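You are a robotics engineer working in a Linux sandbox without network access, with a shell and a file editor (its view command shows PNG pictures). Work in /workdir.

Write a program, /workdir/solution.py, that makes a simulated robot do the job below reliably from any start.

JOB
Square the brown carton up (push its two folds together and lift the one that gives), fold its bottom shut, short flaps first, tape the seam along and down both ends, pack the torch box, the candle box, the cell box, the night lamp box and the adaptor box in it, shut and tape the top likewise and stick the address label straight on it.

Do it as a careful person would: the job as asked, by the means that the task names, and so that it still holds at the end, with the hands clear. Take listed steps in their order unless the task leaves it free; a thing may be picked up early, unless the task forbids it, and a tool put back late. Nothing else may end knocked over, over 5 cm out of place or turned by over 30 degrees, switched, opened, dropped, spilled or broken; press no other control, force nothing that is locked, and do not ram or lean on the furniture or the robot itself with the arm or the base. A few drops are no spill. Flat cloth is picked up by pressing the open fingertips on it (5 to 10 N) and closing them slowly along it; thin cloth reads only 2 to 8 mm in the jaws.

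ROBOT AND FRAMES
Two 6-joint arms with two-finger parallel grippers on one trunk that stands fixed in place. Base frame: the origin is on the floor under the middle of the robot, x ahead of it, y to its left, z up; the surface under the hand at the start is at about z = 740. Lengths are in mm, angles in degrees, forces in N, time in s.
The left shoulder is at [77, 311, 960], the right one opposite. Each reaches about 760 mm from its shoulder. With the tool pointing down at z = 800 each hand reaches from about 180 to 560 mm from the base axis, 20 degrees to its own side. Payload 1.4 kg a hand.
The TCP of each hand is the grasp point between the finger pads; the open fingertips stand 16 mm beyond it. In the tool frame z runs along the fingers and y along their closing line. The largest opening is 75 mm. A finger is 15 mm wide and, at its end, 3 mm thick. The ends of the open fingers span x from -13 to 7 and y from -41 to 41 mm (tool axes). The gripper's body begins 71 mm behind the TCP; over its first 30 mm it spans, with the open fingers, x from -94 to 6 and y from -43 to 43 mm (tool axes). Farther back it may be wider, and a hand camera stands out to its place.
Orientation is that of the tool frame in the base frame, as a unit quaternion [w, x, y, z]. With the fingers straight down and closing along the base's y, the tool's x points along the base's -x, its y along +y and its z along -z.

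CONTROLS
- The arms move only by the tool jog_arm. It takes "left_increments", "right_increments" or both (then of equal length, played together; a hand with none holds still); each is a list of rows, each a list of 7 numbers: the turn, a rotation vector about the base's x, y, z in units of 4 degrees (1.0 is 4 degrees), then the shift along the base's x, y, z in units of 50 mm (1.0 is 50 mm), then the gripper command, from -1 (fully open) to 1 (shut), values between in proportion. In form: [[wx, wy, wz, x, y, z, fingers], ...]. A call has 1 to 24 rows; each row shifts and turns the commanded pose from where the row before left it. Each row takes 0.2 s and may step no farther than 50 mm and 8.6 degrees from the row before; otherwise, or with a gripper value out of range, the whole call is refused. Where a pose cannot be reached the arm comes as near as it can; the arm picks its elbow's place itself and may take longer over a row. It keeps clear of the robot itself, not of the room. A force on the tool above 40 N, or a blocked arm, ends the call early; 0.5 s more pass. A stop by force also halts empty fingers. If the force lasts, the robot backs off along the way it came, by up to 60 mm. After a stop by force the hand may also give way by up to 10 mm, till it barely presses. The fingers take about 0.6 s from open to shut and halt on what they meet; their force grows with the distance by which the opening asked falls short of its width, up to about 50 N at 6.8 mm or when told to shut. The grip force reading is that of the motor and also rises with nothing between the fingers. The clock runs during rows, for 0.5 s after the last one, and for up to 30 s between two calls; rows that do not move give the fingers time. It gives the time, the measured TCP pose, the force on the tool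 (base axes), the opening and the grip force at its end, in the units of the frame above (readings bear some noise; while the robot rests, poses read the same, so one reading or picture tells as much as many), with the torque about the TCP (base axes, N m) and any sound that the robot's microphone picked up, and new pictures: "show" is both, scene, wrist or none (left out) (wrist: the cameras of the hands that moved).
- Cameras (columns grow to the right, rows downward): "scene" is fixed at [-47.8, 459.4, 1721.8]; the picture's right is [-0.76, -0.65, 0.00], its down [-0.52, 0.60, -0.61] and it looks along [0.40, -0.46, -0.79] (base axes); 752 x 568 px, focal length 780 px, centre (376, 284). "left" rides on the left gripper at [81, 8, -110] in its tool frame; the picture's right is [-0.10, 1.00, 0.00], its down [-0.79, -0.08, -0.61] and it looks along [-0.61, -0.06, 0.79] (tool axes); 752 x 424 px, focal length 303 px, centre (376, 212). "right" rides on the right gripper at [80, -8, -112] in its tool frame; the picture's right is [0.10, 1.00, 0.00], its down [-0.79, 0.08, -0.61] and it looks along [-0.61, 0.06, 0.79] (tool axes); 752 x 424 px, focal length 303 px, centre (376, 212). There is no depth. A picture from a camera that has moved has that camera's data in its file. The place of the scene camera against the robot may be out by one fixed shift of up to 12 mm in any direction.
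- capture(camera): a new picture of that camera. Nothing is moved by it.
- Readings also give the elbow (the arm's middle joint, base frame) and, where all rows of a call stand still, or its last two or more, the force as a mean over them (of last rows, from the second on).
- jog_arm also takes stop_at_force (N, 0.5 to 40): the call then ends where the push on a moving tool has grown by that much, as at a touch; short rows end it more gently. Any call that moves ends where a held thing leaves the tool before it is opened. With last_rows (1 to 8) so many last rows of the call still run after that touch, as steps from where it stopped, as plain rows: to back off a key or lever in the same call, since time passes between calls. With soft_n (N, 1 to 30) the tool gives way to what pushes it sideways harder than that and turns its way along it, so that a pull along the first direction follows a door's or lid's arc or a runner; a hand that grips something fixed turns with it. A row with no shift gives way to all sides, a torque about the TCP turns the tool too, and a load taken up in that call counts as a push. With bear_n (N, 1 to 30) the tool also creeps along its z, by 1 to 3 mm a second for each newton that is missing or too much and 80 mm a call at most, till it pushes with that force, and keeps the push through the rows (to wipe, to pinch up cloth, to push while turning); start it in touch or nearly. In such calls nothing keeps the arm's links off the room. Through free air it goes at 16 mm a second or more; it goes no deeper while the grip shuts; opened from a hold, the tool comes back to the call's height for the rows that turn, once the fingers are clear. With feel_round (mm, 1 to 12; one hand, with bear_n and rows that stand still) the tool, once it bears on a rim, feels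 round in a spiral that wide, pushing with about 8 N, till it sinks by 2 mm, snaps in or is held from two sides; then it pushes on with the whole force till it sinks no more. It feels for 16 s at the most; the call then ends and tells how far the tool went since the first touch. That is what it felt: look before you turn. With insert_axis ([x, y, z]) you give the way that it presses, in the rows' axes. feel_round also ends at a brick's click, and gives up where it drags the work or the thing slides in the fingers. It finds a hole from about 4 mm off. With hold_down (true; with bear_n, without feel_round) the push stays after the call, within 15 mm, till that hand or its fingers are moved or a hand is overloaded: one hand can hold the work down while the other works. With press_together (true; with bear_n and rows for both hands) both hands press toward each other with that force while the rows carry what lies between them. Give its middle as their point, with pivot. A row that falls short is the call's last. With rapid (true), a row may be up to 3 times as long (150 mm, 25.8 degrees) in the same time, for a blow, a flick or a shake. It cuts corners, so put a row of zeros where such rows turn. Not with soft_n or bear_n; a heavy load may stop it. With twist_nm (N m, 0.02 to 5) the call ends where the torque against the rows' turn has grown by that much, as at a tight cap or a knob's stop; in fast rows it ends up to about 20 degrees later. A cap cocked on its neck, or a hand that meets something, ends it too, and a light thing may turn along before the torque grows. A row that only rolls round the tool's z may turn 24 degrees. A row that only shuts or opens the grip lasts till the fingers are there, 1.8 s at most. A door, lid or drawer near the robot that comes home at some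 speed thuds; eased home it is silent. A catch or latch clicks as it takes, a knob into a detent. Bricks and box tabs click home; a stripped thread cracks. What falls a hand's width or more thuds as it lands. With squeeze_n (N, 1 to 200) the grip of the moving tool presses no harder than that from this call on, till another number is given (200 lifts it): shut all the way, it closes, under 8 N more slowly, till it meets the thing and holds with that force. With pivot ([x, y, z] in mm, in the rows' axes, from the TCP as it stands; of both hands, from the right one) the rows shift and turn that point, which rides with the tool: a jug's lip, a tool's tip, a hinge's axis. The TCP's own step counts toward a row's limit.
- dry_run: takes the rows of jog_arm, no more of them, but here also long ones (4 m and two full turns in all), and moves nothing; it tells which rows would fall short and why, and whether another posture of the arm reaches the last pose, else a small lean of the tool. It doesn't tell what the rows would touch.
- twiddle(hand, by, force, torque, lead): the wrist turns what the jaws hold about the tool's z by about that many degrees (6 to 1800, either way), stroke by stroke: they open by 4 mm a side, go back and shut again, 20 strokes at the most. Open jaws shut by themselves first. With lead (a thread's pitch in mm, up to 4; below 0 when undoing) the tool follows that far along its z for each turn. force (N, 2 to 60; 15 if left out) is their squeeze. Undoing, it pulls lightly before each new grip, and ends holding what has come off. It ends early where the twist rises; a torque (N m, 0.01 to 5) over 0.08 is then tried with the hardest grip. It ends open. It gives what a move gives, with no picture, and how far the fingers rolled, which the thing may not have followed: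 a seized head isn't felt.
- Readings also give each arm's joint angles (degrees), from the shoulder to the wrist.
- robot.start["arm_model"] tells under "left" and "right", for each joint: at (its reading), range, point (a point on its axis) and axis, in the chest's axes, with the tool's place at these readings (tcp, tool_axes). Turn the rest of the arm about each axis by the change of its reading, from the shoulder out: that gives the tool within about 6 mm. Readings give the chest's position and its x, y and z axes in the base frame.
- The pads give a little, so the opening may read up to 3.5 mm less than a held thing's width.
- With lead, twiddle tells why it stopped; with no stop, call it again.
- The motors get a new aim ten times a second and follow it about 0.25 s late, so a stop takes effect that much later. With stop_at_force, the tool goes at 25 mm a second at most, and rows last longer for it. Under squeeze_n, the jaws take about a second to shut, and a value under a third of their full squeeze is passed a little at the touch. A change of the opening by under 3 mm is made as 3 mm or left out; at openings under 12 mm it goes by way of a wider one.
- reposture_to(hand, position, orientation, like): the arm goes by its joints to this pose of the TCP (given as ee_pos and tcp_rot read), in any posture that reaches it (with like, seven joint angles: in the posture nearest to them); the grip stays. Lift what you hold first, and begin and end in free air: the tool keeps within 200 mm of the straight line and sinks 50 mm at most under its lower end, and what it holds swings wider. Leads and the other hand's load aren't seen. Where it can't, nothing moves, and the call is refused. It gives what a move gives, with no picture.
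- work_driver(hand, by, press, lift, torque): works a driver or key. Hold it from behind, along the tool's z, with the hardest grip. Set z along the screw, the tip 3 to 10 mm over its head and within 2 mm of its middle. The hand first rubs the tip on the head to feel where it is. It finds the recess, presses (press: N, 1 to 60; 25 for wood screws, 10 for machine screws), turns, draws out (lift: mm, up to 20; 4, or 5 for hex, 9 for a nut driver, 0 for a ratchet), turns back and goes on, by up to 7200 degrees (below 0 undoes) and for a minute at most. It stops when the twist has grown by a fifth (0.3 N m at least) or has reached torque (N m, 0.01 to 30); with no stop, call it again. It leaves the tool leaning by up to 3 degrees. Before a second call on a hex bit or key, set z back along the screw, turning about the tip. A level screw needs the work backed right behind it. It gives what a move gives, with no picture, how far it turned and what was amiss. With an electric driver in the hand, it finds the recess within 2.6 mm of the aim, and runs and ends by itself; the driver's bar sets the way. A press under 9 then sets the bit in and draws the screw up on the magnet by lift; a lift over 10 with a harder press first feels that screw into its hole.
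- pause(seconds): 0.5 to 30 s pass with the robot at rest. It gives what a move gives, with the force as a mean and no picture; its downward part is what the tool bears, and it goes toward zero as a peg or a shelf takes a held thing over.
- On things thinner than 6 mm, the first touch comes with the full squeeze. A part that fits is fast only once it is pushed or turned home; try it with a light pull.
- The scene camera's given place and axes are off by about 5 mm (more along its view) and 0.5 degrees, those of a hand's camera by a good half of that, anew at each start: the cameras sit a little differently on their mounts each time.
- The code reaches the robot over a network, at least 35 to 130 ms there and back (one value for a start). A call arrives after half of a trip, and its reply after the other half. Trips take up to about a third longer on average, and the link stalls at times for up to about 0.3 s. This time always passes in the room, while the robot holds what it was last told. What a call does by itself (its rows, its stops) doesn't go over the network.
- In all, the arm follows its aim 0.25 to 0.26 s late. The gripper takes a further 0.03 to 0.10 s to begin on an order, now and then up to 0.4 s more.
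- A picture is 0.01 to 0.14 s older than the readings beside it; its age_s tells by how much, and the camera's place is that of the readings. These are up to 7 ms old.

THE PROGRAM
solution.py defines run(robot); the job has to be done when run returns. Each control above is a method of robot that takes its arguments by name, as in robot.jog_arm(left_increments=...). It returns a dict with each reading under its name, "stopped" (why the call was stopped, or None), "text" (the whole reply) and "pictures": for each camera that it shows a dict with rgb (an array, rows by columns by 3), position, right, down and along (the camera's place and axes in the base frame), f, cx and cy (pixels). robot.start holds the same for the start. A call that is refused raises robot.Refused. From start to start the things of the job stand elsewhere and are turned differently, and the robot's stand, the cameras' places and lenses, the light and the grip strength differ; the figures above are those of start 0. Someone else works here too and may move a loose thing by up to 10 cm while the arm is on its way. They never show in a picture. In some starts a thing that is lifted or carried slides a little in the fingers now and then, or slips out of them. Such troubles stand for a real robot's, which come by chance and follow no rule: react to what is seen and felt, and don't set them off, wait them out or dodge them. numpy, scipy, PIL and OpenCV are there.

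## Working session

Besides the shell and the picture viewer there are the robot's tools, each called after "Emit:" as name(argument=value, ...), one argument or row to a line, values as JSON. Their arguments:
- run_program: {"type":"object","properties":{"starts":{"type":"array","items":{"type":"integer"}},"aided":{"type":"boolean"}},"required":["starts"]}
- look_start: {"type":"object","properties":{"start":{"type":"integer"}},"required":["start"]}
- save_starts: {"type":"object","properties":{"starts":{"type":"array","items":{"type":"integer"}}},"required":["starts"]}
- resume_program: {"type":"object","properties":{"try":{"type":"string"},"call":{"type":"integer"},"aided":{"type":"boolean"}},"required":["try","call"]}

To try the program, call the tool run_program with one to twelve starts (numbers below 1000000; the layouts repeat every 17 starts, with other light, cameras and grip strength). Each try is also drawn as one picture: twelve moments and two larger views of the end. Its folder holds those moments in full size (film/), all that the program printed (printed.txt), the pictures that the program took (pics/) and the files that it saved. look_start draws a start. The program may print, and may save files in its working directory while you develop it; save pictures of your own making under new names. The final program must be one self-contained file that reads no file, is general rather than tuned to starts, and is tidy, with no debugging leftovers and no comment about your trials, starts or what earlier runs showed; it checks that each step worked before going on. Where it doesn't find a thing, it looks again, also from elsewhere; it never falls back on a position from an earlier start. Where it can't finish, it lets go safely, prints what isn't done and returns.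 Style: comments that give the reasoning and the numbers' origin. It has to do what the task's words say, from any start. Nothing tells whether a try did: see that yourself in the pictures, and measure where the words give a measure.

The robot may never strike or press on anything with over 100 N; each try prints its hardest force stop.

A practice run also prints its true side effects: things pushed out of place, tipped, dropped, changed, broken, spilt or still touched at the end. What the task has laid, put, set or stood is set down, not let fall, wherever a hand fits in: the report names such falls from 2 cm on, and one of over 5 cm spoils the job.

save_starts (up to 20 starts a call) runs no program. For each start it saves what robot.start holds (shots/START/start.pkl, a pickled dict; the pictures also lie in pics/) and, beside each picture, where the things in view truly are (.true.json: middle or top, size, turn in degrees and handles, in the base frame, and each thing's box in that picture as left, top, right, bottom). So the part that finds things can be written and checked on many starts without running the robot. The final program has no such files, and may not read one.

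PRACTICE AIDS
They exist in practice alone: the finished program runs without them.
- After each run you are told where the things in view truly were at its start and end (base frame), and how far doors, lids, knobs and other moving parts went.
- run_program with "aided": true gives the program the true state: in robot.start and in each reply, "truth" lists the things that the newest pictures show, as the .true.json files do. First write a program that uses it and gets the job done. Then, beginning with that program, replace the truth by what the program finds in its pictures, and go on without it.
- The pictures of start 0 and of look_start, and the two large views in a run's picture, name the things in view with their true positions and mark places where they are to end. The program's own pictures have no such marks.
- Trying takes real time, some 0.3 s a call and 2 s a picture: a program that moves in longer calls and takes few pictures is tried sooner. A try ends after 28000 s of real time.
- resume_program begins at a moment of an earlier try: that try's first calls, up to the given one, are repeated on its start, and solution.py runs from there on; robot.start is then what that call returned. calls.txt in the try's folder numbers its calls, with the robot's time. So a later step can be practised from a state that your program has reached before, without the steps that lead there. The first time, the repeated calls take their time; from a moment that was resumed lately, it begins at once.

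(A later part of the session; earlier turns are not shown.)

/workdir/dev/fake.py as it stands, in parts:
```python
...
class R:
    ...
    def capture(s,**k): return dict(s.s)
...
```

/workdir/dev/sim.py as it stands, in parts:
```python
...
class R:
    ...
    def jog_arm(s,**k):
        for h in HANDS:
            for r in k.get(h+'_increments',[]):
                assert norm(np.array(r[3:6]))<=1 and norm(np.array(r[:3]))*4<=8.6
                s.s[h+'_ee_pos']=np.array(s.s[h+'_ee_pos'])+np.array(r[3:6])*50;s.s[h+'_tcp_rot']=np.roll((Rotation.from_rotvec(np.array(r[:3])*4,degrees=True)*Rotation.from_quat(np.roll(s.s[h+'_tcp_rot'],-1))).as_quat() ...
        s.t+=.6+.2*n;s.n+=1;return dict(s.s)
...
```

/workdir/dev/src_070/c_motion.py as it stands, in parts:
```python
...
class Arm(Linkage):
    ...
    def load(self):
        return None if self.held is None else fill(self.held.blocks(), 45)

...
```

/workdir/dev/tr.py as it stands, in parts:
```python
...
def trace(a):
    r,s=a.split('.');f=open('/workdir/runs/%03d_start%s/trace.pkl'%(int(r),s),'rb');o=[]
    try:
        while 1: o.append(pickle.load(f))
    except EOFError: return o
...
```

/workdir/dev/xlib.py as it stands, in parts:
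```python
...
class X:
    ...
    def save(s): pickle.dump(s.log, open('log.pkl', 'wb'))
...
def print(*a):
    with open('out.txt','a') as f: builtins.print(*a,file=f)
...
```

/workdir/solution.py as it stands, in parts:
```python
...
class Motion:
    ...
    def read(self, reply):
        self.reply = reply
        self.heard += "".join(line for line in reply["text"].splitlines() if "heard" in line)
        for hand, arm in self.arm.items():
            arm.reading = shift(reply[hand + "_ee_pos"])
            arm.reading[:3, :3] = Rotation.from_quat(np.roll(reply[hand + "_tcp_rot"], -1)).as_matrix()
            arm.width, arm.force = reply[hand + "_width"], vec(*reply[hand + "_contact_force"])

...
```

```bash
cd /workdir; cat src/g_*
```

```text
# ---------------------------------------------------------------------------------------------
# Keeping track of things. All are found once; each is measured again just before it is touched.
# ---------------------------------------------------------------------------------------------

# Joint angles from which a hand sees the table. Each joint varies widely, so its error shows.
SURVEY = ((-10, 0, 75, 75, 100, -65), (10, 15, 60, 70, 85, -95), (60, -15, 120, 65, 130, -90),
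          (65, 15, 85, 70, 120, -100), (65, 0, 100, 70, 145, 0), (45, 10, 70, 75, 80, 75),
          (65, 20, 75, 55, 105, 105), (0, 20, 95, 45, 30, 100), (-20, -5, 105, 55, 25, 90))
REST = (-20, -10, 90, 76, 62, -42)      # high up and to the side, looking at the middle
# Until the table has been seen, the arms keep above all that could stand on it or beside it.
UNSEEN = [block((500, 0, 790), (700, 1600, 120)), block((760, 0, 880), (400, 1600, 280)),
          block((500, 720, 830), (700, 400, 200)), block((500, -780, 850), (700, 400, 300))]
SLIDES = vec(50, 50, 0, 0, 0, 20)       # how a thing on the table may differ from what is expected
PROVEN = 0.7                            # a wrongly placed outline meets edges along 0.6 of it at most


def carton_freedom(corner=6.0, flaps=6.0, tilt=0.7):
    return np.r_[50, 50, 2 * tilt, tilt, tilt, 20, corner, np.broadcast_to(flaps, 4), [4 * tilt] * 4]


FLAT = carton_freedom(0, 0, 0)


class Watcher(Planner):
    """A planner that learns from pictures where the things are."""

    def __init__(self, robot):
        super().__init__(robot)
        self.cameras = {name: Camera(name) for name in CAMERA_ERRORS}

    def view(self, name):
        view = View(self.cameras[name], self.robot.capture(camera=name)["pictures"][name], self.arm)
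        self.cameras[name].mount = view.mount
        return view

    def rest(self, *hands):
        for hand in hands:
            if np.abs(self.arm[hand].q - REST).max() > 5:
                self.travel(hand, self.arm[hand].tool_pose(REST))
            if not self.arm[hand].anchored:
                self.anchor(hand)

    def table_margin(self, points, pose=None):
        """How far all of the points lie inside the table's edges."""
        local = place_all(inverse(self.things["table"].pose if pose is None else pose), points)
        return (TABLE_SIZE / 2 - np.abs(local))[..., :2].min((-1, -2))

    def tour(self, again):
        self.things = {"unseen": Thing(np.eye(4), UNSEEN)}
        self.rest(*HANDS)
        views = []
        for hand in HANDS:
            for q in SURVEY:
                self.travel(hand, self.arm[hand].tool_pose(q + again * vec(-8, -3, -2, 0, -8, 0)), opening=0)
                views.append(self.view(hand))
            self.rest(hand)
        return views + [self.view("scene")]

    def calibrate(self, names, views, reaches):
        """Measure these things together with the errors of the arms and cameras."""
        things = fit([self.things[name] for name in names], [FLAT] + [SLIDES] * (len(names) - 1),
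                     views, self.blocks("table", *names), reaches, calibrate=True)
        self.things.update(zip(names, things))
        for hand, arm in self.arm.items():
            errors = self.cameras[hand].errors
            arm.base, arm.offset = Linkage(hand, errors[BASE]).base, errors[JOINTS]

    def find_table(self, views):
        """The wall behind it and the floor before it are greyish too, so its edges decide."""
        self.things["board"] = self.locate("board", [board_at(shift(780, 50, BOARD_LEVEL))], views, SLIDES, 300, 30)
        points, board = corners(self.things["carton"].blocks()), origin(self.things["board"].pose)

        def possible(poses):    # under all but a flap of the carton, with the leaflet on its back half
            return (self.table_margin(points, poses) > -FLAP) & (np.abs(board[0] - origin(poses)[..., 0] - 190) < 85)

        def best(tables):
            return max((fit([table], [SLIDES], views, BODY, (20, 5))[0] for table in tables), key=lambda t: t.proof)

        table = best(find(table_at(shift(570, y, TABLE)), views, (170, 120), 6, possible) for y in (-280, -100, 80))
        poses = table.pose @ shift(np.arange(-420, 421, 35), 0, 0)
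        self.things["table"] = best([table] + [table.but(pose=pose) for pose in poses if possible(pose)])

    def survey(self, attempt=0):
        """Find everything. The flat carton, large and of known size, serves as a calibration chart."""
        views = self.tour(attempt)
        for camera in self.cameras.values():
            camera.grey = np.median(np.vstack([v.table_shades() for v in views if v.camera is camera]), 0)
        flat = Carton(np.eye(4)).lying(shift(400, 0, TABLE), 2.0)
        self.things = {"carton": find(flat, views, (220, 300), 60)}
        self.calibrate(["carton"], views, (60, 25, 8, 4))
        self.find_table(views)
        table = self.things["table"].pose @ shift(0, 0, -TABLE)
        wanted = {"gun": Gun(table @ shift(0, 0, GUN_LEVEL)),
                  "feeder": feeder_at(table @ shift(0, 0, LABEL_LEVEL))}
        wanted.update({name: Box(name, table @ raised(TABLE + size[2] / 2)) for name, size in BOXES.items()})
        for name, thing in wanted.items():
            self.things[name] = self.locate(name, [thing], views, SLIDES, TABLE_SIZE[:2] / 2,
                                            90 if name in BOXES else 45)
        self.calibrate(["carton"] + [name for name in ("gun", "feeder", *BOXES)
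                                     if self.things[name].proof > PROVEN], views, (6, 4))
        missing = [name for name, thing in self.things.items() if thing.proof < PROVEN and name != "table"]
        if missing:
            raise Trouble("not found: " + ", ".join(missing))

    def locate(self, name, guesses, views, freedom, reach, turn):
        """The best fitting of the guesses, taken as they are or moved to where their colour shows."""
        others, found, tried = self.blocks(name, "table") + self.carried(), [], []

        def untried(poses):
            return gaps(vec(*origin(poses).T, 0), others + tried) > 10

        def proof():
            return max([thing.proof for thing in found], default=0)

        for guess in guesses:
            if np.max(reach) < 200 and proof() < 0.85:
                found += [fit([guess], [freedom], views, others, reaches)[0] for reaches in ((7, 4), (20, 7, 4))]
        for enough in (0.85, 0.75, PROVEN, PROVEN):
            spots = []
            for guess in guesses:
                if proof() < enough:
                    rough = find(guess, views, reach, turn, untried)
                    found += fit([rough], [freedom], views, others, (30, 10, 4))
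                    spots.append(block(origin(rough.pose), (30, 30, 30)))
            tried += spots
        best = max(found, key=lambda thing: thing.proof)
        if name in BOXES and best.proof < 0.85:     # a shadow or the table's edge may run beside it
            for aside, turned in ((-7, -5), (-7, 5), (7, -5), (7, 5)):
                found += fit([best.but(pose=best.pose @ shift(0, aside, 0) @ rz(turned))], [freedom], views, others, (7, 4))
        return max(found, key=lambda thing: thing.proof)

    def in_sight(self, hand, tools, opening, points, blocks):
        """The share of the points that the hand's camera would see from each of the tool poses."""
        mount = self.cameras[hand].mount
        eyes = origin(tools @ mount)[..., None, :]
        rays, distances = unit(points - eyes), norm(points - eyes)
        local = rays @ (tools @ mount)[..., :3, :3]
        seen = (np.abs(local[..., :2]) < local[..., 2:] * (1.1, 0.62)).all(-1)    # the picture's edges
        seen &= depth_along(eyes, rays, blocks) > distances
        other = sparse(self.balls(OTHER[hand])) + (0, 0, 0, 15)
        for balls in (move_balls(tools, hand_balls(opening)[:-7] + (0, 0, 0, 4)), other):
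            centres = balls[..., :3] - eyes
            along = rays @ np.swapaxes(centres, -1, -2)
            aside = (norm(centres) ** 2 - balls[..., 3] ** 2)[..., None, :] - along**2
            seen &= ~((aside < 0) & (along > 0) & (along < distances[..., None])).any(-1)
        return seen.mean(-1)

    def face(self, hand, points, hiding, distance, elsewhere=False):
        """Take a hand to where its camera sees the points, from about that far."""
        arm, blocks, middle = self.arm[hand], self.blocks(), points.mean(0)
        mount = self.cameras[hand].mount
        bearing, eye = atan2(*(middle - origin(arm.base))[1::-1]), origin(arm.pose @ mount)

        def tools(rows):
            swing, lean, roll, across, down, far = np.moveaxis(rows, -1, 0)
            target = place(mount, unit(vec(across, down, 1)) * far[..., None] * distance)
            return shift(middle) @ rz(bearing + swing) @ ry(-lean) @ DOWN @ rz(roll) @ shift(-target)

        def risk(rows):
            poses = tools(rows)
            sight = unit(middle - origin(poses @ mount))
            # Seen aslant and from the hand's own side, walls and flaps show their height.
            cost = 2 * (1 - self.in_sight(hand, poses, 0, points, hiding))
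            cost += norm(sight - unit(vec(0.45, 0.5 * MIRROR[hand], -0.75))) ** 2
            cost += 0.3 * (rows[:, 5] - 1) ** 2 + 0.03 * norm(arm.joints(poses)[0] - arm.q) / 60
            cost += elsewhere * np.exp(-norm(origin(poses @ mount) - eye) / 100)
            return 0.15 * cost + self.risk({hand: poses}, 0, blocks, margin=25)

        row = choose(risk, (-70, -10, -110, -0.8, -0.55, 0.7), (70, 80, 110, 0.8, 0.1, 1.4), "look", 300, 6)
        log("  view", hand, "%.2f" % self.in_sight(hand, tools(row), 0, points, hiding), origin(tools(row) @ mount) - middle, arm.joints(tools(row))[0].round())  # DEBUG
        self.travel(hand, tools(row), opening=0)

    def glance(self, name, cameras, freedom=SLIDES, guesses=(), reach=130, turn=45):
        """Measure a thing from where the cameras are now. False if it doesn't show well enough."""
        views = [self.view(camera) for camera in cameras]
        thing = self.locate(name, [self.things[name], *guesses], views, freedom, reach, turn)
        if name == "carton" and freedom[7] >= 10:
            thing, = fit([find_flaps(thing, views)], [freedom], views, self.blocks(name, "table") + self.carried(), (7, 4))
        good = thing.proof > PROVEN and thing.doubt[:2].max() < 3
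        judge(self, name, thing)  # DEBUG
        if good:
            self.things[name] = thing
        return good

    def shows(self, colour, points, cameras):
        """The share of the points at which the cameras see this colour."""
        seen = sum(sample(view.map_of(colour), view.project(points) / 2).sum((0, 1)) for view in map(self.view, cameras))
        log("  shows", colour, "%.2f" % (seen[0] / (seen[1] + 1)), seen)  # DEBUG
        return seen[0] / (seen[1] + 1)

    def hover(self, hand, name, pose_for, opening=FULL_OPENING):
        """Go to a pose next to a thing, and make sure that nobody has moved it meanwhile."""
        planned = self.things[name]
        for _ in range(3):
            before = self.things[name]
            self.travel(hand, pose_for(before), opening=opening)
            seen = self.glance(name, [hand, "scene"])
            if not seen:
                self.look(name, [hand])
            if self.things[name].away_from(planned) > 35:   # the grip has to be planned anew
                break
            if seen and self.things[name].away_from(before) < 12:
                return
        raise Trouble("the %s has been moved" % name)

    def confirm_carton(self):
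        """With the hands about to touch the carton, make sure that nobody has moved it meanwhile."""
        before = self.things["carton"]
        if self.glance("carton", CAMERA_ERRORS, carton_freedom(1, 2)) and self.things["carton"].away_from(before) > 12:
            raise Trouble("the carton has been moved")
        self.things["carton"] = before

    def check_hold(self, hand, cameras, noticeable):
        """Measure how the held thing sits in the fingers. It can only slide and turn along the pads."""
        arm, views = self.arm[hand], [self.view(camera) for camera in cameras]
        gripped = arm.held.but(pose=arm.pose @ arm.held.pose, hand=arm.pose)
        unmoved, seen = (fit([gripped], [vec(5, 1, 5, 0.7, turn, 0.7)], views, self.blocks("table"), reaches)[0]
                         for turn, reaches in ((0.3, (5,)), (6, (20, 8, 4))))
        slid = inverse(arm.pose) @ seen.pose @ inverse(arm.held.pose); log("  held", arm.holds, origin(slid), rotation_vector(slid), seen.away_from(gripped)); judge(self, arm.holds, seen); gripped.proof = unmoved.proof; judge(self, arm.holds, gripped)  # DEBUG
        if unmoved.proof < min(PROVEN, seen.proof - 0.12) and seen.proof > 0.6 and seen.away_from(gripped) > noticeable:
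            arm.held.pose = inverse(arm.pose) @ seen.pose
            log("  !! hold corrected")  # DEBUG

    def look(self, name, hands, freedom=SLIDES, guesses=()):
        """Go and measure a thing. If it isn't where it should be, look from elsewhere and wider."""
        thing, hiding = self.things[name], self.blocks(name, "table")
        points = np.random.default_rng(0).permutation(corners(thing.blocks()))[:24]
        distance = 160 + 0.7 * norm(np.ptp(points, axis=0))
        for again in range(4):
            for hand in hands:
                self.face(hand, points, hiding, distance + 50 * again, elsewhere=again > 0)
            shapes = [*guesses, *thing.tumbled()] if again else guesses
            leaning = np.pad(again * vec(0, 0, 2, 3, 3), (0, len(freedom) - 5))
            if self.glance(name, (*hands, "scene"), freedom + leaning, shapes, 130 + 60 * again**2, 45 + 45 * again):
                return self.things[name]
        raise Trouble("the %s can't be found" % name)

    def drag(self, name):
        """Draw a thing nearer and into the open, with the fingertips on the part to be gripped.
        A row is how far it goes in x and y, the hand's turn, lean and roll, and how far ahead of
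        the middle it presses. False if there is no room."""
        thing, others = self.things[name], self.blocks(name)
        pose, half = part = thing.blocks()[0]
        top = origin(raised(100) @ pose)
        top = top + DOWNWARD * depth_along(top, DOWNWARD, [part])

        def way(row):
            return vec(row[..., 0], row[..., 1], 0)

        def touch(row, share, height=0):
            point = top + (0, 0, height) + share * way(row) + row[..., 5:] * half.min() * unit(way(row))
            return touching(rz(row[..., 2]) @ ry(-row[..., 3]) @ DOWN @ rz(row[..., 4]), point, DOWNWARD, 10)

        def risk(hand, rows):
            now, midway, end = (gaps(move_balls(shift(share * way(rows)), fill([part], 30)), others).min(-1)
                                for share in (0, 0.4, 1))
            total = nearness(end, 25) + 0.3 * nearness(midway - np.minimum(now, 10), 5) + 0.05 * (rows[:, 3] / 25) ** 2
            total = total + 0.5 * (rows[:, 5] + 0.3) ** 2       # pressed behind its middle, a box does not roll over
            total = total + 0.5 * nearness(way(rows) @ unit(ARM_BASE[hand] - top), 70)
            total = total + nearness(self.table_margin((top + way(rows))[:, None]) - 20, 10)
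            return total + sum(self.risk({hand: touch(rows, share)[0]}, 10, others, alone=True) for share in (0, 1))

        bounds = (-70, -70, -90, -10, -100, -0.3), (70, 70, 90, 80, 100, 0.7)
        value, row, hand = min(((*least(partial(risk, hand), *bounds, 900, 16), hand) for hand in HANDS), key=lambda o: o[0])
        log("  drag", name, hand, row, "risk %.2f" % value); explain(partial(risk, hand), row)  # DEBUG
        if value > MOST_RISK or norm(way(row)) < 15:
            return False
        self.rest(OTHER[hand])
        self.travel(hand, touch(row, 0, 30)[0], opening=10)
        self.settle({hand: touch(row, 0, 8)[0]}, 2.5)
        for share, force in ((0, 5), (0.5, 5), (1, 5), (1, 1)):
            pose, spot = touch(row, share)
            self.move({hand: pose}, {hand: (force * (DOWNWARD + 0.5 * np.sign(share) * unit(way(row))), spot)}, 50)
        self.move({hand: touch(row, 1, 40)[0]}, speed=150)
        thing.pose = shift(way(row)) @ thing.pose
        self.look(name, [hand])
        return True
```

```bash
cd /workdir; cat dev/tr.py; cat dev/build.py; python - <<'E'
import pickle
t=pickle.load(open('/workdir/runs/070_start123/trace.pkl','rb'))
print(type(t),len(t)); 
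for e in t:
    if e[0]==427: print(str(e)[:2500])
E
```

```text
"""python dev/tr.py 52.50 from to [hand]: per call: rows, command shift, reading, force, width"""
import sys,pickle,numpy as np
np.set_printoptions(precision=0,suppress=True,linewidth=200)
def trace(a):
    r,s=a.split('.');f=open('/workdir/runs/%03d_start%s/trace.pkl'%(int(r),s),'rb');o=[]
    try:
        while 1: o.append(pickle.load(f))
    except EOFError: return o
if __name__=='__main__':
  I=lambda v:' '.join('%d'%round(x) for x in v)
  for n,name,k,l,st in trace(sys.argv[1]):
    if int(sys.argv[2])<=n<=int(sys.argv[3]):
        o=[n,[s for s in st if s not in('send','follow','move','f','<listcomp>','<dictcomp>')][-1][:10]]
        for h in sys.argv[4:] or ('left','right'):
            R=np.array(k.get(h+'_increments',[]))
            if len(R) or len(sys.argv)>4: o+=[h[0].upper(),len(R),'d',I(R[:,3:6].sum(0)*50) if len(R) else '','@',I(l[h+'_ee_pos']),'F',I(l[h+'_contact_force']),'w',l[h+'_width']]
        print(*o)
"""python dev/build.py final | debug [--to K] [--tries N] [--resume RUN K] [extra.py]"""
import sys,glob,re,base64,pickle
A=sys.argv[1:];src=''.join(open(f).read() for f in sorted(glob.glob('/workdir/src/[a-z]_*.py')))
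def opt(k,d): return A[A.index(k)+1] if k in A else d
if A[0]=='final': src=''.join(l for l in src.splitlines(True) if '# DEBUG' not in l)
else:
    S=None;first=0
    if '--resume' in A:
        run,first=A[A.index('--resume')+1:][:2];b=open(f'/workdir/runs/{run}/state_{first}.pkl','rb').read();S=base64.b64encode(b);print('resume at call',pickle.loads(b)['n'])
    src+='\n'+open('/workdir/dev/dbg.py').read()+f"\ndef run(robot): debug_run(robot,{first},{opt('--to',99)},{S!r},{opt('--tries',9)})\n"
    for a in A:
        if a.endswith('.py'): src+=open('/workdir/dev/'+a).read()
compile(src,'s','exec');open('/workdir/solution.py','w').write(src)
<class 'tuple'> 5Traceback (most recent call last):
  File "<stdin>", line 5, in <module>
TypeError: 'int' object is not subscriptable
```

```bash
cd /workdir; cat src/i_*
```

```text
# ---------------------------------------------------------------------------------------------
# Taping. The gun is drawn toward the robot: up the far wall, along the seam, down the near wall.
# A stage of that stroke is the roller's middle (along the seam, above the top) and the gun's pitch.
# ---------------------------------------------------------------------------------------------

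TOP = DEPTH / 2 + 2                             # the shut flaps' outer face, from the middle
END = LENGTH / 2 + CARD + ROLLER_RADIUS         # the roller's middle when it touches an end wall
TIP_BACK = 140.0                                # the carton is drawn back by this as it tips over
HOLD = 22.0                                     # newtons; their friction on the table outdoes the gun's push
# The handle is held next to the roll, near the gun's balance point. The arm can make the stroke
# only with its camera over the roll, but can't turn that far to a gun that points away from it.
WORK_GRIP = shift(45, 0, -2) @ DOWN @ rz(180)
PLAIN_GRIP = shift(42, 0, -2) @ ry(-17) @ DOWN      # leaning, it reaches further
PARKING = (240, -640, -140), (520, -150, 120)       # bounds on the gun's place and heading
APPROACH = [(END + 25, 70, 85), (END + 25, 0, 85), (END + 12, -47, 85)]
ROUND_FAR_EDGE = [(END + 2, -12, 85), (END + 2, 12, 80), (104, 18, 75)]
SEAM = [(104, 72), (80, 72), (60, 72), (20, 62), (-25, 55), (-60, 55), (-85, 50), (-103, 45)]
CHANGE_OVER = (60, 12, 72)      # here the left hand makes way for the gun
ROUND_NEAR_EDGE = [(-103, 16, 45), (-END - 10, 16, 45), (-END - 12, -22, 45)]
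TEAR_OFF = [(-END - 25, -45, 56), (-END - 35, 20, 75), (-END - 35, 60, 75), (-END - 35, 100, 75)]


def gun_pose(top, along, height, pitch, skew=0, tilt=0):
    return top @ shift(along, 0, height) @ rz(skew) @ rx(tilt) @ ry(pitch) @ rx(90) @ shift(-ROLLER)


def past_shoulder(pose):
    """How far to the right of the left shoulder the seam of a carton at this pose points. The gun
    is drawn along that line, and from -45 on its handle would meet the left arm."""
    return place(inverse(pose), ARM_BASE["left"])[..., 1]


def work_place(bot, shape):
    """Where to stand a carton of this shape, so that it can be folded and taped; and balls that
    fill the room which it needs there."""
    level, shut = origin(grounded(shape, np.eye(4)))[2], shape.folded(range(4), 90)
    fixed, gun = bot.blocks("carton", *BOXES), fill(Gun(inverse(WORK_GRIP)).blocks(), 45)
    on_flaps = level > TABLE + DEPTH
    room = [block((0, 0, 0), (LENGTH + 20, WIDTH + 20, 40)),
            block((115, 0, 0), (80, WIDTH + 10, 40)) if on_flaps else block((0, 0, 20), (LENGTH + 90, 70, 40))]
    room = np.vstack([move_balls(raised(TABLE + 20 - level), fill(room, 40)), fill(shape.blocks()[1::3], 80)])

    def poses(rows):
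        return shift(rows[..., 0], rows[..., 1], level) @ rz(rows[..., 2])

    def risk(rows):
        at = poses(rows)
        # Both arms reach all four flaps best in the middle, with the seam running ahead and right.
        total = 0.1 * (((rows - (425, 15, -32)) / (60, 60, 12)) ** 2).sum(-1) + crowding(bot, move_balls(at, room))
        total = total + nearness(past_shoulder(at) + 45, 15)
        total = total + nearness(bot.table_margin(place_all(at, 0.7 * corners(shape.blocks()))), 6)
        # The longest reach is to the far flap, or down into the carton when it stands upright.
        hand, tool = ("right", shift(105, 0, 135) @ rx(25)) if on_flaps else ("left", shift(10, 0, 40))
        total = total + nearness(bot.arm[hand].joints(at @ tool @ DOWN)[1], 10)
        for stage in APPROACH + [CHANGE_OVER, (-60, 12, 55), (-END - 12, -50, 45)] + TEAR_OFF[::3]:
            tool = gun_pose(at @ raised(TOP), *stage) @ WORK_GRIP
            total = total + bot.risk({"right": tool}, HANDLE[1], fixed, shut.but(pose=at).blocks(),
                                     {"right": gun}, alone=True, margin=4)
        return total

    goal = poses(choose(risk, (300, -150, -60), (520, 150, -10), "stand the carton"))
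    return goal, move_balls(goal, room)


def pick_gun(bot, grip):
    """Take the gun by its handle and lift it. It must have been looked at."""
    right = bot.arm["right"]
    bot.hover("right", "gun", lambda gun: gun.pose @ grip @ raised(-55))
    tool = bot.things["gun"].pose @ grip
    bot.settle({"right": tool})
    if abs(bot.fingers("right", 0) - np.abs(grip[:3, 1]) @ HANDLE) > 6:
        raise Trouble("the gun's handle was missed")
    bot.things["gun"].pose = tool @ shift(0, origin(inverse(tool) @ right.pose)[1], 0) @ inverse(grip)
    bot.take("right", "gun", (vec(0, 0, GUN_WEIGHT), place(inverse(grip), GUN_BALANCE)))
    if bot.gun_home is None:
        bot.gun_home = bot.picked_from
    bot.move({"right": raised(45) @ tool}, speed=60, learn=0.7)


def put_gun(bot, pose):
    """Lay the gun down at this pose. The table takes its weight before the fingers open."""
    right = bot.arm["right"]
    tool = pose @ inverse(right.held.pose)
    bot.travel("right", raised(45) @ tool, 150)
    bot.settle({"right": raised(12) @ tool})
    bot.move({"right": tool}, speed=40)
    right.weight = NO_PUSH
    bot.relax("right")
    bot.move({"right": tool}, speed=40)
    bot.release("right")
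    bot.move({"right": tool @ raised(-65)}, speed=150)
    bot.things["gun"] = Gun(pose if pose[2, 2] < 0.5 else levelled(pose, GUN_LEVEL))


def lying_at(rows):
    return shift(rows[..., 0], rows[..., 1], GUN_LEVEL) @ rz(rows[..., 2])


def parking_risk(bot, at, grips=(PLAIN_GRIP, WORK_GRIP)):
    """The gun is to lie out of the carton's way, where the hand can take these grips."""
    blocks, balls = bot.blocks("gun"), move_balls(at, fill(Gun(np.eye(4)).blocks(), 45))
    carton, label = bot.things["carton"], bot.things["feeder"].pose
    needed = [(levelled(carton.pose) @ shift(30, 0, 0), vec(170, 110, 150)), (label @ shift(-80, 0, 0), vec(60, 40, 80))]
    total = nearness(gaps(balls, blocks).min(-1) - 5, 6) + 0.3 * nearness(gaps(balls, needed).min(-1), 30)
    total = total + nearness(bot.table_margin(place_all(at, vec([50, 130, 235], 0, 0))), 10)
    return total + sum(bot.risk({"right": at @ grip}, FULL_OPENING, blocks, alone=True) for grip in grips)


def plan_gun_move(bot, goal):
    """The grip for `move_gun`, and where it puts the gun. A row is the hand's place along the handle,
    its lean and which way round it is; then a parking place.

    A fall can leave the gun on its wrong side, from where it is stood on its nose; or on edge, from
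    where it is laid down so far aslant that it sinks onto its right side."""
    gun = bot.things["gun"]
    blocks, lie = bot.blocks("gun"), gun.lie()
    turn = {0: np.eye(4), 90: rx(-40), 180: ON_NOSE, 270: rx(40)}[lie]
    turn = globals().get("TURN", turn)  # DEBUG

    def grips(rows):
        spot = shift(rows[..., 0], 0, 0) @ rx(lie)
        height = np.maximum(-2, TABLE + TIP + 3 - origin(gun.pose @ spot)[..., 2])
        return spot @ raised(height) @ ry(-rows[..., 1]) @ DOWN @ rz(180 * (rows[..., 2] > 0))

    def goals(rows):
        return grounded(gun, lying_at(rows[..., 3:]) @ turn) if goal is None else goal

    def risk(rows):
        total = 0.05 * (((rows[:, :2] - (42, 17)) / (15, 30)) ** 2).sum(-1)
        for at, obstacles in ((gun.pose, blocks + gun.blocks()[1:]), (goals(rows), blocks)):
            total = total + sum(0.7 * bot.risk({"right": at @ grips(rows) @ raised(out)}, FULL_OPENING, obstacles, alone=True)
                                for out in (0, -55))
        if goal is None:
            total = total + parking_risk(bot, lying_at(rows[:, 3:]), () if lie else (PLAIN_GRIP, WORK_GRIP))
        return total

    row = choose(risk, (0, -20, -1, *PARKING[0]), (25 if lie else 42, 60, 1, *PARKING[1]), "move the gun", 1200, 9)
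    return grips(row), goals(row)


def move_gun(bot, goal=None):
    """Carry the gun to the goal, or else to a parking place. Where there is no room for any grip,
    it is dragged out first."""
    for last in (False, False, True):
        try:
            grip, goal = plan_gun_move(bot, goal)
            break
        except Trouble:
            if last or not bot.drag("gun"):
                raise
    pick_gun(bot, grip)
    put_gun(bot, goal)


def find_gun(bot, fit_for):
    """Look at the gun, and move it until it lies on its side at a pose that is `fit_for` use."""
    for _ in range(4):
        gun = bot.look("gun", ["right"])
        if gun.lie() == 0 and fit_for(gun.pose):
            return
        move_gun(bot)
    raise Trouble("the gun can't be laid ready")


def take_gun(bot):
    find_gun(bot, lambda pose: bot.risk({"right": pose @ WORK_GRIP}, FULL_OPENING, bot.blocks("gun")) < 1.5)
    pick_gun(bot, WORK_GRIP)


def park_gun(bot, attempt):
    if bot.arm["right"].held:
        put_gun(bot, lying_at(choose(lambda rows: parking_risk(bot, lying_at(rows)), *PARKING, "lay the gun down", 900)))
    else:
        find_gun(bot, lambda pose: parking_risk(bot, pose, ()) < 0.5)


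def return_gun(bot, attempt):
    find_gun(bot, lambda pose: bot.risk({"right": pose @ PLAIN_GRIP}, FULL_OPENING, bot.blocks("gun")) < 1.5)
    move_gun(bot, bot.gun_home)
    bot.glance("gun", ["right", "scene"])
    if norm(place(bot.things["gun"].pose, ROLL) - place(bot.gun_home, ROLL)) > 20:
        raise Trouble("the gun is not back in its place")


class Stroke:
    """One strip of tape over the carton's upper seam. The roller lays tape only while it lies flat
    on the card, and then the tape is heard to rip off the roll. After 8 cm in the air it snaps."""

    def __init__(self, bot, tilt):
        self.bot, self.arm, carton = bot, bot.arm["right"], bot.things["carton"]
        self.top, self.drag, self.hold, self.torn = levelled(carton.pose) @ raised(TOP), 2.0, None, False
        self.skew, self.tilt = carton.corner - 90, tilt     # to lie flat on the end walls; on the top

    def tool(self, along, height, pitch):
        skew = np.interp(height, (-10, 10), (self.skew + np.sign(along), 0))    # a push twists it by 1 degree
        return gun_pose(self.top, along, height, pitch, skew, self.tilt) @ inverse(self.arm.held.pose)

    def roller(self):
        return place(inverse(self.top) @ self.arm.pose @ self.arm.held.pose, ROLLER)

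    def go(self, stages, ahead=0.0, down=0.0, learn=0.0):
        """True if tape has come off the roll."""
        poses, before = {"right": [self.tool(*stage) for stage in stages]}, len(self.bot.heard)
        pushes = {"right": (rotate(self.top, (ahead, 0, -down)), place(self.arm.held.pose, ROLLER))}
        if self.hold:   # the left hand takes half of the level push, or the carton would tip
            pose, spot = self.hold(0)
            poses["left"], pushes["left"] = [pose] * len(stages), (rotate(self.top, (-ahead / 2, 0, -HOLD)), spot)
        self.bot.move(poses, pushes, 60, learn)
        log("   ", stages[-1], self.roller(), np.degrees(-(inverse(self.top) @ self.arm.pose @ self.arm.held.pose)[2, 2]), self.bot.heard[before:].replace("heard: ", ""))  # DEBUG
        self.torn |= "snap" in self.bot.heard[before:] and stages[-1][1] > -40     # lower down, it is long enough
        return "rip" in self.bot.heard[before:]

    def roll_wall(self, end, heights, pitch):
        """Roll along the far wall (`end` 1) or the near one (-1). False if no tape would stick."""
        square = self.skew
        for force, self.skew in ((5.5, square), (6.5, square + 3.5), (6.5, square - 3.5), (7.5, square)):
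            self.go([(end * (END + 12), heights[0], pitch)], learn=1)
            if any([self.go([(end * (END - 2) - 2, height, pitch)], -end * force) for height in heights][end < 0:]):
                return True
            self.go([(end * (END + 12), heights[-1], pitch)])
        return False

    def roll_seam(self, stages):
        """Roll with 8 N, pulling harder where the unwinding tape holds the gun back."""
        for along, pitch in stages:
            self.go([(along, ROLLER_RADIUS, pitch)], -self.drag, 8)
            self.drag = np.clip(self.drag + 0.12 * (self.roller()[0] - along), -2, 6)
            if self.roller()[2] < -12 and along > SEAM[-1][0]:
                raise Trouble("the roller has come off the top")

    def plan_hold(self, low, high, opening, stages):
        """How the left hand bears on the top, clear of the gun at these stages.
        A row is its place (along, across), its tilt, its turn, its lean and its roll."""
        bot = self.bot
        scene = bot.blocks("carton"), bot.things["carton"].folded(range(4), 90).blocks(), {"right": self.arm.load}

        def touch(row, height=0):
            attitude = self.top @ rx(-row[..., 2]) @ rz(row[..., 3]) @ ry(-row[..., 4]) @ rz(row[..., 5]) @ DOWN
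            return touching(attitude, place(self.top, vec(row[..., 0], row[..., 1], height)), DOWNWARD, opening)

        def risk(rows):
            total = 0.02 * ((rows[:, 2:5] / 40) ** 2).sum(-1)
            for stage, height in [(stage, 0) for stage in stages] + [(CHANGE_OVER, 30)]:
                left, tool = touch(rows, height)[0], self.tool(*stage)
                upper_arm = bot.arm["left"].balls(bot.arm["left"].joints(left)[0], opening)[..., UPPER_ARM, :]
                both = bot.risk({"left": left, "right": tool}, {"left": opening, "right": HANDLE[1]}, *scene)
                total = total + both - bot.risk({"right": tool}, HANDLE[1], *scene, alone=True)
                # The handle's tail sways by 2 cm.
                total = total + 0.5 * nearness(gap_between(upper_arm, move_balls(tool, self.arm.load)) - 5, 12)
            return total

        return partial(touch, choose(risk, low, high, "hold the carton"))

    def hold_flaps(self):
        """The left fingers press one long flap down each, which also keeps the carton from sliding."""
        bot = self.bot
        hold = self.plan_hold((-70, 0, 0, -35, 10, 0), (-40, 0, 0, 35, 50, 0), FULL_OPENING, [APPROACH[2], CHANGE_OVER])
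        bot.travel("left", hold(75)[0], opening=FULL_OPENING)
        bot.confirm_carton()
        bot.settle({"left": hold(58)[0]}, 2.5)
        for height, force in ((35, 5), (18, 10), (0, HOLD)):
            bot.press("left", hold(height), force)
        log("  hold", place(inverse(self.top) @ bot.arm["left"].pose, hold(0)[1])); peek(bot)  # DEBUG
        if place(inverse(self.top) @ bot.arm["left"].pose, hold(0)[1])[2] > 12:
            raise Trouble("the flaps won't go down")
        bot.things["carton"].flaps[UPPER], self.hold = 90, hold

    def hold_aside(self):
        """Once the roller holds the flaps, the left hand moves aside to let it pass."""
        self.bot.move({"left": self.hold(30)[0]}, speed=150)
        self.hold = self.plan_hold((-20, 55, 0, 0, 0, -90), (80, 55, 55, 0, 45, 90), 0,
                                   [CHANGE_OVER, (-40, 12, 55), ROUND_NEAR_EDGE[1], (-END - 12, -45, 45), TEAR_OFF[-1]])
        self.bot.travel("left", self.hold(25)[0], opening=0)
        for force in (0, HOLD):
            self.bot.press("left", self.hold(0), force)

    def run(self):
        """True if the strip went on in one piece."""
        bot = self.bot
        bot.travel("right", self.tool(*APPROACH[0]), 150)
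        bot.check_hold("right", CAMERA_ERRORS, 15)
        self.go(APPROACH[1:2], learn=0.9)
        self.hold_flaps()
        if not self.roll_wall(1, (-47, -26, -5), 85):
            raise Trouble("the tape does not stick")
        self.torn = False
        self.go(ROUND_FAR_EDGE)     # under load the soft wrist would shoot over the edge
        for pull in (1, 2, 3):      # held back by the tape, the roller would slip down the wall again
            if self.roller()[0] > LENGTH / 2 - 1:
                self.go(ROUND_FAR_EDGE[-1:], -pull)
        self.roll_seam(SEAM[:3])
        peek(bot); log("  truth tilt", bot.robot.T.get("red tape gun", {}).get("tilt"))  # DEBUG
        self.hold_aside()
        self.roll_seam(SEAM[3:])
        peek(bot); log("  truth tilt", bot.robot.T.get("red tape gun", {}).get("tilt"))  # DEBUG
        self.go(ROUND_NEAR_EDGE, learn=1)
        whole = self.roll_wall(-1, (-20, -35, -50), 45) and not self.torn
        peek(bot)  # DEBUG
        try:
            for stage in TEAR_OFF:
                self.go([stage])
            bot.move({"left": self.hold(40)[0]}, speed=150)
            bot.rest("left")
        except Trouble:     # the strip is on all the same
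            let_go(bot)
        return whole


def tape_seam(bot, attempt):
    back_to_work(bot, attempt)
    take_gun(bot)
    carton = bot.things["carton"]
    bot.look("carton", ["left"], carton_freedom(3, 10), [carton.folded((LEFT, RIGHT), angle) for angle in (52, 90)])
    if not Stroke(bot, (0, 0, 2.5, -2.5)[attempt % 4]).run():
        raise Trouble("the tape has a gap")
```

```bash
cd /workdir; cat dev/dbg.py | head -90; python - <<'E'
import sys; sys.path.insert(0,'/workdir/dev')
from tr import trace
import pprint
T={n:k for n,name,k,l,st in trace('70.123')}
src='''
def run(robot):
    R=%r
    def pic(tag):
        from PIL import Image
        for c in ('scene','left','right'):
            r=robot.capture(camera=c)
            Image.fromarray(r['pictures'][c]['rgb']).save('p_%%s_%%s.png'%%(tag,c))
        print(tag,[t for t in r.get('truth',[]) if 'carton' in str(t.get('name'))], r['left_ee_pos'], r['left_contact_force'], r['right_ee_pos'], r['right_contact_force'])
    pic('0')
    k=R[427]
    for a in range(0,12,2):
        robot.jog_arm(left_increments=k['left_increments'][a:a+2],right_increments=k['right_increments'][a:a+2])
        pic('a%%02d'%%a)
    robot.jog_arm(**R[428]); pic('b')
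    robot.jog_arm(**R[429]); pic('c')
'''%{n:T[n] for n in (427,428,429)}
open('/workdir/solution.py','w').write(src)
E
```

```text
import pickle, builtins, base64, time, traceback, sys
np.set_printoptions(precision=1, suppress=True, linewidth=200)
def log(*a):
    with open('out.txt','a') as f: builtins.print(*[round(float(x),1) if isinstance(x,(float,np.floating)) else x for x in a],file=f)
def truth(rep): return {t['name']:t for t in rep.get('truth',[])}
def brief(T):
    o=[]
    for n,t in sorted(T.items()):
        if 'carton' not in n or 'leaflet' in n or 'inside' in n: continue
        if 'now' in t: o.append('' if abs(t['now'])<1.5 or 'back wall' in n else ''.join(w[0] for w in n.split()[2:])+f"={t['now']:.0f}")
        else: o.append(f"{[int(v) for v in t['centre']]} yaw {t.get('yaw')} tilt {t.get('tilt')}")
    return ' '.join(filter(None,o))
class Spy:
    """counts calls, logs unusual reply lines"""
    def __init__(s,r,n=0): s.r=r;s.n=n;s.start=r.start;s.Refused=r.Refused;s.T=truth(r.start);s.t=r.start.get('time',0);s.G=np.eye(4);s.last={k:v for k,v in r.start.items() if k.startswith(('left_','right_'))}
    def __getattr__(s,name):
        def f(**k):
            try: rep=getattr(s.r,name)(**k)
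            except s.Refused as e: log('  >> REFUSED',s.n,name,str(e)[:200]);raise
            s.n+=1;s.T.update(truth(rep));s.t=rep.get('time',s.t)
            if name=='capture':
                with open('shots.pkl','ab') as f: pickle.dump(dict(n=s.n,camera=k['camera'],truth=truth(rep),last=s.last,pic={a:b for a,b in rep.get('pictures',{}).get(k['camera'],{}).items() if a!='rgb'}),f)
            else:
                s.last={k:v for k,v in rep.items() if k.startswith(('left_','right_'))}
                with open('trace.pkl','ab') as f: pickle.dump((s.n,name,k,s.last,[fr.name for fr in traceback.extract_stack()[-8:-1]]),f)
                for l in rep['text'].split('\n'):
                    if l and not l.startswith(('left_','right_','chest','time','left joints allow','right joints allow','truth','stops so','heard: rip','heard: snap')): log('  >>',s.n,l[:200])
            return rep
        return f
def peek(bot,*cams):
    for c in cams or ('scene',): bot.robot.capture(camera=c)
    log('   #%d'%bot.robot.n,brief(bot.robot.T))
def judge(bot,name,thing):
    T=bot.robot.T;G=bot.robot.G;o=['   see #%d %s %.2f'%(bot.robot.n,name,thing.proof)]
    if name=='carton':
        o+=[origin(thing.pose).round(),heading(thing.pose),'c',thing.corner,thing.flaps[0].round()]
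        if 'brown carton' in T: o+=['err',min((place(G@thing.wall(s),(CARD/2,0,0))-T['brown carton']['centre'] for s in (LEFT,RIGHT)),key=norm).round(),'|',brief(T)]
    else:
        t=T.get({'gun':'red tape gun','feeder':'address label','label':'address label'}.get(name,name));o+=[origin(thing.pose).round(),heading(thing.pose)]
        if t: o+=['err',(place(G@thing.pose,(93.3,17.5,0) if name=='gun' else (0,0,0))-t['centre']).round(),wrap(heading(G@thing.pose)-t['yaw'],90),'tilt',t.get('tilt')]
    log(*o)
def state(bot):
    th=lambda t:None if t is None else (type(t).__name__,vars(t))
    return dict(things={n:th(t) for n,t in bot.things.items()},cams={n:vars(c) for n,c in bot.cameras.items()},G=bot.robot.G,
        arms={h:dict({k:v for k,v in vars(a).items() if k not in('ideal',)},held=th(a.held)) for h,a in bot.arm.items()},
        rest={k:v for k,v in vars(bot).items() if k not in('robot','arm','things','cameras','reply','to_pack')},to_pack=th(bot.to_pack),n=bot.robot.n)
def restore(bot,S):
    def th(t):
        if t is None: return None
        o=object.__new__(Gun if len(t[1]['rims']) else globals()[t[0]]);vars(o).update(t[1]);return o
    bot.things={n:th(t) for n,t in S['things'].items()};bot.things.update({n:Box(n,t.pose,2*t.parts[0][1]) for n,t in bot.things.items() if n in BOXES});vars(bot).update(S['rest']);bot.to_pack=th(S.get('to_pack'));bot.robot.G=S['G'];bot.robot.n=S['n']
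    for n,c in S['cams'].items(): vars(bot.cameras[n]).update(c)
    for h,a in S['arms'].items(): vars(bot.arm[h]).update(a,held=th(a['held']))
def explain(risk,row):
    g=globals();old=g['nearness'];o=[]
    def spy(gap,scale):
        v=old(gap,scale)
        if np.max(v)>.22:
            n=sys._getframe(1).f_code.co_name
            o.append(f"{ {('<genexpr>',2):'finger',('<genexpr>',4):'palm',('<genexpr>',7):'arm',('<genexpr>',5):'load',('risk',3):'joint',('risk',5):'pair',('way_in_risk',6):'rim',('way_in_risk',3):'wall'}.get((n,scale),n+str(scale))}:{np.min(gap):.0f}")
        if sys._getframe(1).f_code.co_name=='risk' and scale==3: o.insert(len(o)-(np.max(v)>.1),'|')
        return v
    g['nearness']=spy;risk(row[None]);g['nearness']=old;log('     why',*o)
#--
def pack(v): return ('thing',type(v).__name__,vars(v)) if isinstance(v,Thing) else [pack(x) for x in v] if isinstance(v,list) else v
_glance=Watcher.glance
def glance(bot,name,cameras,*a,**k):
    with open('glances.pkl','ab') as f: pickle.dump((bot.robot.n,name,tuple(cameras),state(bot),pack(list(a))),f)
    return _glance(bot,name,cameras,*a,**k)
Watcher.glance=glance
def debug_run(robot,first=0,last=99,S=None,tries=9):
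    spy=Spy(robot);t0=time.process_time();end='all done'
    if S:
        a=Motion.anchor;Motion.anchor=lambda *a:None;bot=Watcher(spy);Motion.anchor=a;restore(bot,pickle.loads(base64.b64decode(S)))
    else: bot=Watcher(spy)
    k=-1;name='survey'
    try:
        if not S:
            perform(bot,Watcher.survey,3);t=spy.T.get('brown carton')
            if t:
                c=Carton(np.eye(4),2.);P=shift(*t['centre'][:2],TABLE+CARD)@rz(t['yaw']+90)@np.array([[0,0,-1,0],[-1,0,0,0],[0,1,0,0],[0,0,0,1.]])@shift(-origin(c.wall(RIGHT)))
                spy.G=P@inverse(bot.things['carton'].pose)
            log('gauge',origin(spy.G),heading(spy.G),*[a.offset for a in bot.arm.values()])
            for n,t in bot.things.items(): judge(bot,n,t)
        for k,(name,step,n) in list(enumerate(STEPS))[first:last]:
            log('== %d %s call %d t=%.0f cpu=%.0f'%(k,name,spy.n,spy.t,time.process_time()-t0));pickle.dump(state(bot),open('state_%d.pkl'%k,'wb'))
            perform(bot,step,min(n,tries))
        pickle.dump(state(bot),open('state_%d.pkl'%(k+1),'wb'));log('== end call %d t=%.0f cpu=%.0f'%(spy.n,spy.t,time.process_time()-t0))
        bot.rest(*HANDS)
    except (Trouble,robot.Refused) as e: end='%d %s: %s'%(k,name,e)
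```

Emit:
resume_program(
  try="070_start123",
  call=426,
  aided=true,
)

```text
start 123: the program crashed; ended at 738 s after 3 calls; force stops 0; side effects: parcel back bottom is still touched; parcel front bottom is still touched; picture: runs/071_start123/film.png
truly, at the start (base frame, mm): brown carton middle [379.0, 41.0, 742.0], turned -103.0 degrees; torch box middle [344.0, 352.0, 759.0], turned -49.0 degrees; brown carton inside top [335.0, 51.0, 818.0], turned -103.0 degrees; candle box middle [366.0, 217.0, 755.0], turned -7.0 degrees; cell box middle [452.0, 317.0, 752.0], turned 84.0 degrees; night lamp box middle [585.0, 126.0, 760.0], turned -53.0 degrees; adaptor box middle [523.0, 226.0, 760.0], turned -73.0 degrees; address label middle [538.0, -218.0, 815.0], turned -102.0 degrees; brown carton back bottom flap middle [259.0, -86.0, 751.0], turned to 0.0 degrees (shut 90.0, open 0.0); brown carton right bottom flap middle [255.0, -121.0, 744.0], turned to -0.0 degrees (shut 90.0, open 0.0); brown carton back wall middle [346.0, -105.0, 751.0], turned to 178.0 degrees (shut 90.0, open 0.0); brown carton right wall middle [338.0, -139.0, 744.0], turned to 2.0 degrees (shut 90.0, open 0.0); lantern hood middle [405.0, 630.0, 874.0], turned -90.0 degrees; leaking battery middle [325.0, 480.0, 771.0], turned -90.0 degrees; brown carton front bottom flap middle [292.0, 61.0, 742.0], turned to 0.0 degrees (shut 90.0, open 0.0); lantern globe middle [405.0, 630.0, 834.0], turned -90.0 degrees
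truly, at the end (base frame, mm): brown carton middle [501.0, 64.0, 866.0], turned 141.0 degrees; torch box middle [356.0, -149.0, 759.0], turned -6.0 degrees; brown carton inside top [453.0, 4.0, 911.0], turned 141.0 degrees; candle box middle [242.0, -71.0, 755.0], turned -89.0 degrees; adaptor box middle [234.0, 120.0, 760.0], turned -96.0 degrees; address label middle [538.0, -218.0, 815.0], turned -102.0 degrees; brown carton front bottom flap middle [477.0, 34.0, 917.0], turned to 90.5 degrees (shut 90.0, open 0.0); brown carton back bottom flap middle [424.0, -22.0, 917.0], turned to 90.4 degrees (shut 90.0, open 0.0); brown carton right bottom flap middle [392.0, 51.0, 911.0], turned to 93.9 degrees (shut 90.0, open 0.0); brown carton back wall middle [400.0, -52.0, 866.0], turned to 92.5 degrees (shut 90.0, open 0.0); brown carton left bottom flap middle [509.0, -39.0, 909.0], turned to 96.1 degrees (shut 90.0, open 0.0); brown carton left wall middle [538.0, -64.0, 866.0], turned to 87.5 degrees (shut 90.0, open 0.0); brown carton back top flap middle [401.0, -51.0, 778.0], turned to 2.2 degrees (shut 90.0, open 0.0); brown carton left top flap middle [538.0, -64.0, 782.0], turned to -0.0 degrees (shut 90.0, open 0.0); brown carton right top flap middle [363.0, 76.0, 782.0], turned to -0.1 degrees (shut 90.0, open 0.0); label feeder middle [564.0, -224.0, 777.0], turned -102.0 degrees
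truly, parts that move: brown carton back bottom flap turns from 90 (shut) to 0 (open) degrees: 0 at the start, -9.1 to 90.4 on the way, 90.4 at the end; brown carton right bottom flap turns from 90 (shut) to 0 (open) degrees: -0 at the start, -0.5 to 154.4 on the way, 93.9 at the end; brown carton back wall turns from 90 (shut) to 0 (open) degrees: 178 at the start, 45.2 to 178 on the way, 92.5 at the end; brown carton right wall turns from 90 (shut) to 0 (open) degrees: 2 at the start, 2 to 134.8 on the way, 87.5 at the end; brown carton front bottom flap turns from 90 (shut) to 0 (open) degrees: 0 at the start, -4 to 90.5 on the way, 90.5 at the end; brown carton back top flap turns from 90 (shut) to 0 (open) degrees: 0 at the start, 0 to 2.2 on the way, 2.2 at the end; brown carton left bottom flap turns from 90 (shut) to 0 (open) degrees: 0 at the start, 0 to 157.9 on the way, 96.1 at the end; brown carton right top flap turns from 90 (shut) to 0 (open) degrees: -0 at the start, -0.1 to -0 on the way, -0.1 at the end
Traceback (most recent call last):
  File "solution.py", line 10, in run
    pic('0')
    ~~~^^^^^
  File "solution.py", line 9, in pic
    print(tag,[t for t in r.get('truth',[]) if 'carton' in str(t.get('name'))], r['left_ee_pos'], r['left_contact_force'], r['right_ee_pos'], r['right_contact_force'])
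                                                                                ~^^^^^^^^^^^^^^^
KeyError: 'left_ee_pos'
```

```bash
cd /workdir; python - <<'E'
s=open('solution.py').read()
s=s.replace("print(tag,[t for t in r.get('truth',[]) if 'carton' in str(t.get('name'))], r['left_ee_pos'], r['left_contact_force'], r['right_ee_pos'], r['right_contact_force'])",
"open('out.txt','a').write(str((tag,[(t['name'][13:],t.get('now') or (t['centre'],t.get('tilt'))) for t in r.get('truth',[]) if t['name'].startswith('brown carton')]))+'\\n')")
open('solution.py','w').write(s)
E
```

```text
(no output)
```

Emit:
resume_program(
  try="070_start123",
  call=426,
  aided=true,
)

```text
start 123: the program crashed; ended at 737 s after 3 calls; force stops 0; side effects: parcel back bottom is still touched; parcel front bottom is still touched; picture: runs/072_start123/film.png
truly, at the start (base frame, mm): brown carton middle [379.0, 41.0, 742.0], turned -103.0 degrees; torch box middle [344.0, 352.0, 759.0], turned -49.0 degrees; brown carton inside top [335.0, 51.0, 818.0], turned -103.0 degrees; candle box middle [366.0, 217.0, 755.0], turned -7.0 degrees; cell box middle [452.0, 317.0, 752.0], turned 84.0 degrees; night lamp box middle [585.0, 126.0, 760.0], turned -53.0 degrees; adaptor box middle [523.0, 226.0, 760.0], turned -73.0 degrees; address label middle [538.0, -218.0, 815.0], turned -102.0 degrees; brown carton back bottom flap middle [259.0, -86.0, 751.0], turned to 0.0 degrees (shut 90.0, open 0.0); brown carton right bottom flap middle [255.0, -121.0, 744.0], turned to -0.0 degrees (shut 90.0, open 0.0); brown carton back wall middle [346.0, -105.0, 751.0], turned to 178.0 degrees (shut 90.0, open 0.0); brown carton right wall middle [338.0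, -139.0, 744.0], turned to 2.0 degrees (shut 90.0, open 0.0); lantern hood middle [405.0, 630.0, 874.0], turned -90.0 degrees; leaking battery middle [325.0, 480.0, 771.0], turned -90.0 degrees; brown carton front bottom flap middle [292.0, 61.0, 742.0], turned to 0.0 degrees (shut 90.0, open 0.0); lantern globe middle [405.0, 630.0, 834.0], turned -90.0 degrees
truly, at the end (base frame, mm): brown carton middle [501.0, 64.0, 866.0], turned 141.0 degrees; torch box middle [356.0, -149.0, 759.0], turned -6.0 degrees; brown carton inside top [453.0, 4.0, 911.0], turned 141.0 degrees; candle box middle [242.0, -71.0, 755.0], turned -89.0 degrees; adaptor box middle [234.0, 120.0, 760.0], turned -96.0 degrees; address label middle [538.0, -218.0, 815.0], turned -102.0 degrees; brown carton front bottom flap middle [477.0, 34.0, 917.0], turned to 90.5 degrees (shut 90.0, open 0.0); brown carton back bottom flap middle [424.0, -22.0, 917.0], turned to 90.4 degrees (shut 90.0, open 0.0); brown carton right bottom flap middle [392.0, 51.0, 911.0], turned to 93.9 degrees (shut 90.0, open 0.0); brown carton back wall middle [400.0, -52.0, 866.0], turned to 92.5 degrees (shut 90.0, open 0.0); brown carton left bottom flap middle [509.0, -39.0, 909.0], turned to 96.1 degrees (shut 90.0, open 0.0); brown carton left wall middle [538.0, -64.0, 866.0], turned to 87.5 degrees (shut 90.0, open 0.0); brown carton back top flap middle [401.0, -51.0, 778.0], turned to 2.2 degrees (shut 90.0, open 0.0); brown carton left top flap middle [538.0, -64.0, 782.0], turned to -0.0 degrees (shut 90.0, open 0.0); brown carton right top flap middle [363.0, 76.0, 782.0], turned to -0.1 degrees (shut 90.0, open 0.0); label feeder middle [564.0, -224.0, 777.0], turned -102.0 degrees
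truly, parts that move: brown carton back bottom flap turns from 90 (shut) to 0 (open) degrees: 0 at the start, 0 to 90.4 on the way, 90.4 at the end; brown carton right bottom flap turns from 90 (shut) to 0 (open) degrees: -0 at the start, -0 to 93.9 on the way, 93.9 at the end; brown carton back wall turns from 90 (shut) to 0 (open) degrees: 178 at the start, 92.5 to 178 on the way, 92.5 at the end; brown carton right wall turns from 90 (shut) to 0 (open) degrees: 2 at the start, 2 to 2 on the way, 2 at the end; brown carton front bottom flap turns from 90 (shut) to 0 (open) degrees: 0 at the start, 0 to 90.5 on the way, 90.5 at the end; brown carton left bottom flap turns from 90 (shut) to 0 (open) degrees: 96.1 at the start, 96.1 to 96.1 on the way, 96.1 at the end; brown carton left wall turns from 90 (shut) to 0 (open) degrees: 87.5 at the start, 87.5 to 87.5 on the way, 87.5 at the end; brown carton back top flap turns from 90 (shut) to 0 (open) degrees: 2.2 at the start, 2.2 to 2.2 on the way, 2.2 at the end
Traceback (most recent call last):
  File "solution.py", line 10, in run
    pic('0')
    ~~~^^^^^
  File "solution.py", line 9, in pic
    open('out.txt','a').write(str((tag,[(t['name'][13:],t.get('now') or (t['centre'],t.get('tilt'))) for t in r.get('truth',[]) if t['name'].startswith('brown carton')]))+'\n')
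                                                                         ~^^^^^^^^^^
KeyError: 'centre'
```

```bash
cd /workdir; sed -i "s/t.get('now') or (t\['centre'\],t.get('tilt'))/t.get('now', (t.get('centre'),t.get('tilt')))/" solution.py; grep -n "out.txt" solution.py | cut -c1-250
```

```text
9:        open('out.txt','a').write(str((tag,[(t['name'][13:],t.get('now', (t.get('centre'),t.get('tilt')))) for t in r.get('truth',[]) if t['name'].startswith('brown carton')]))+'\n')
```

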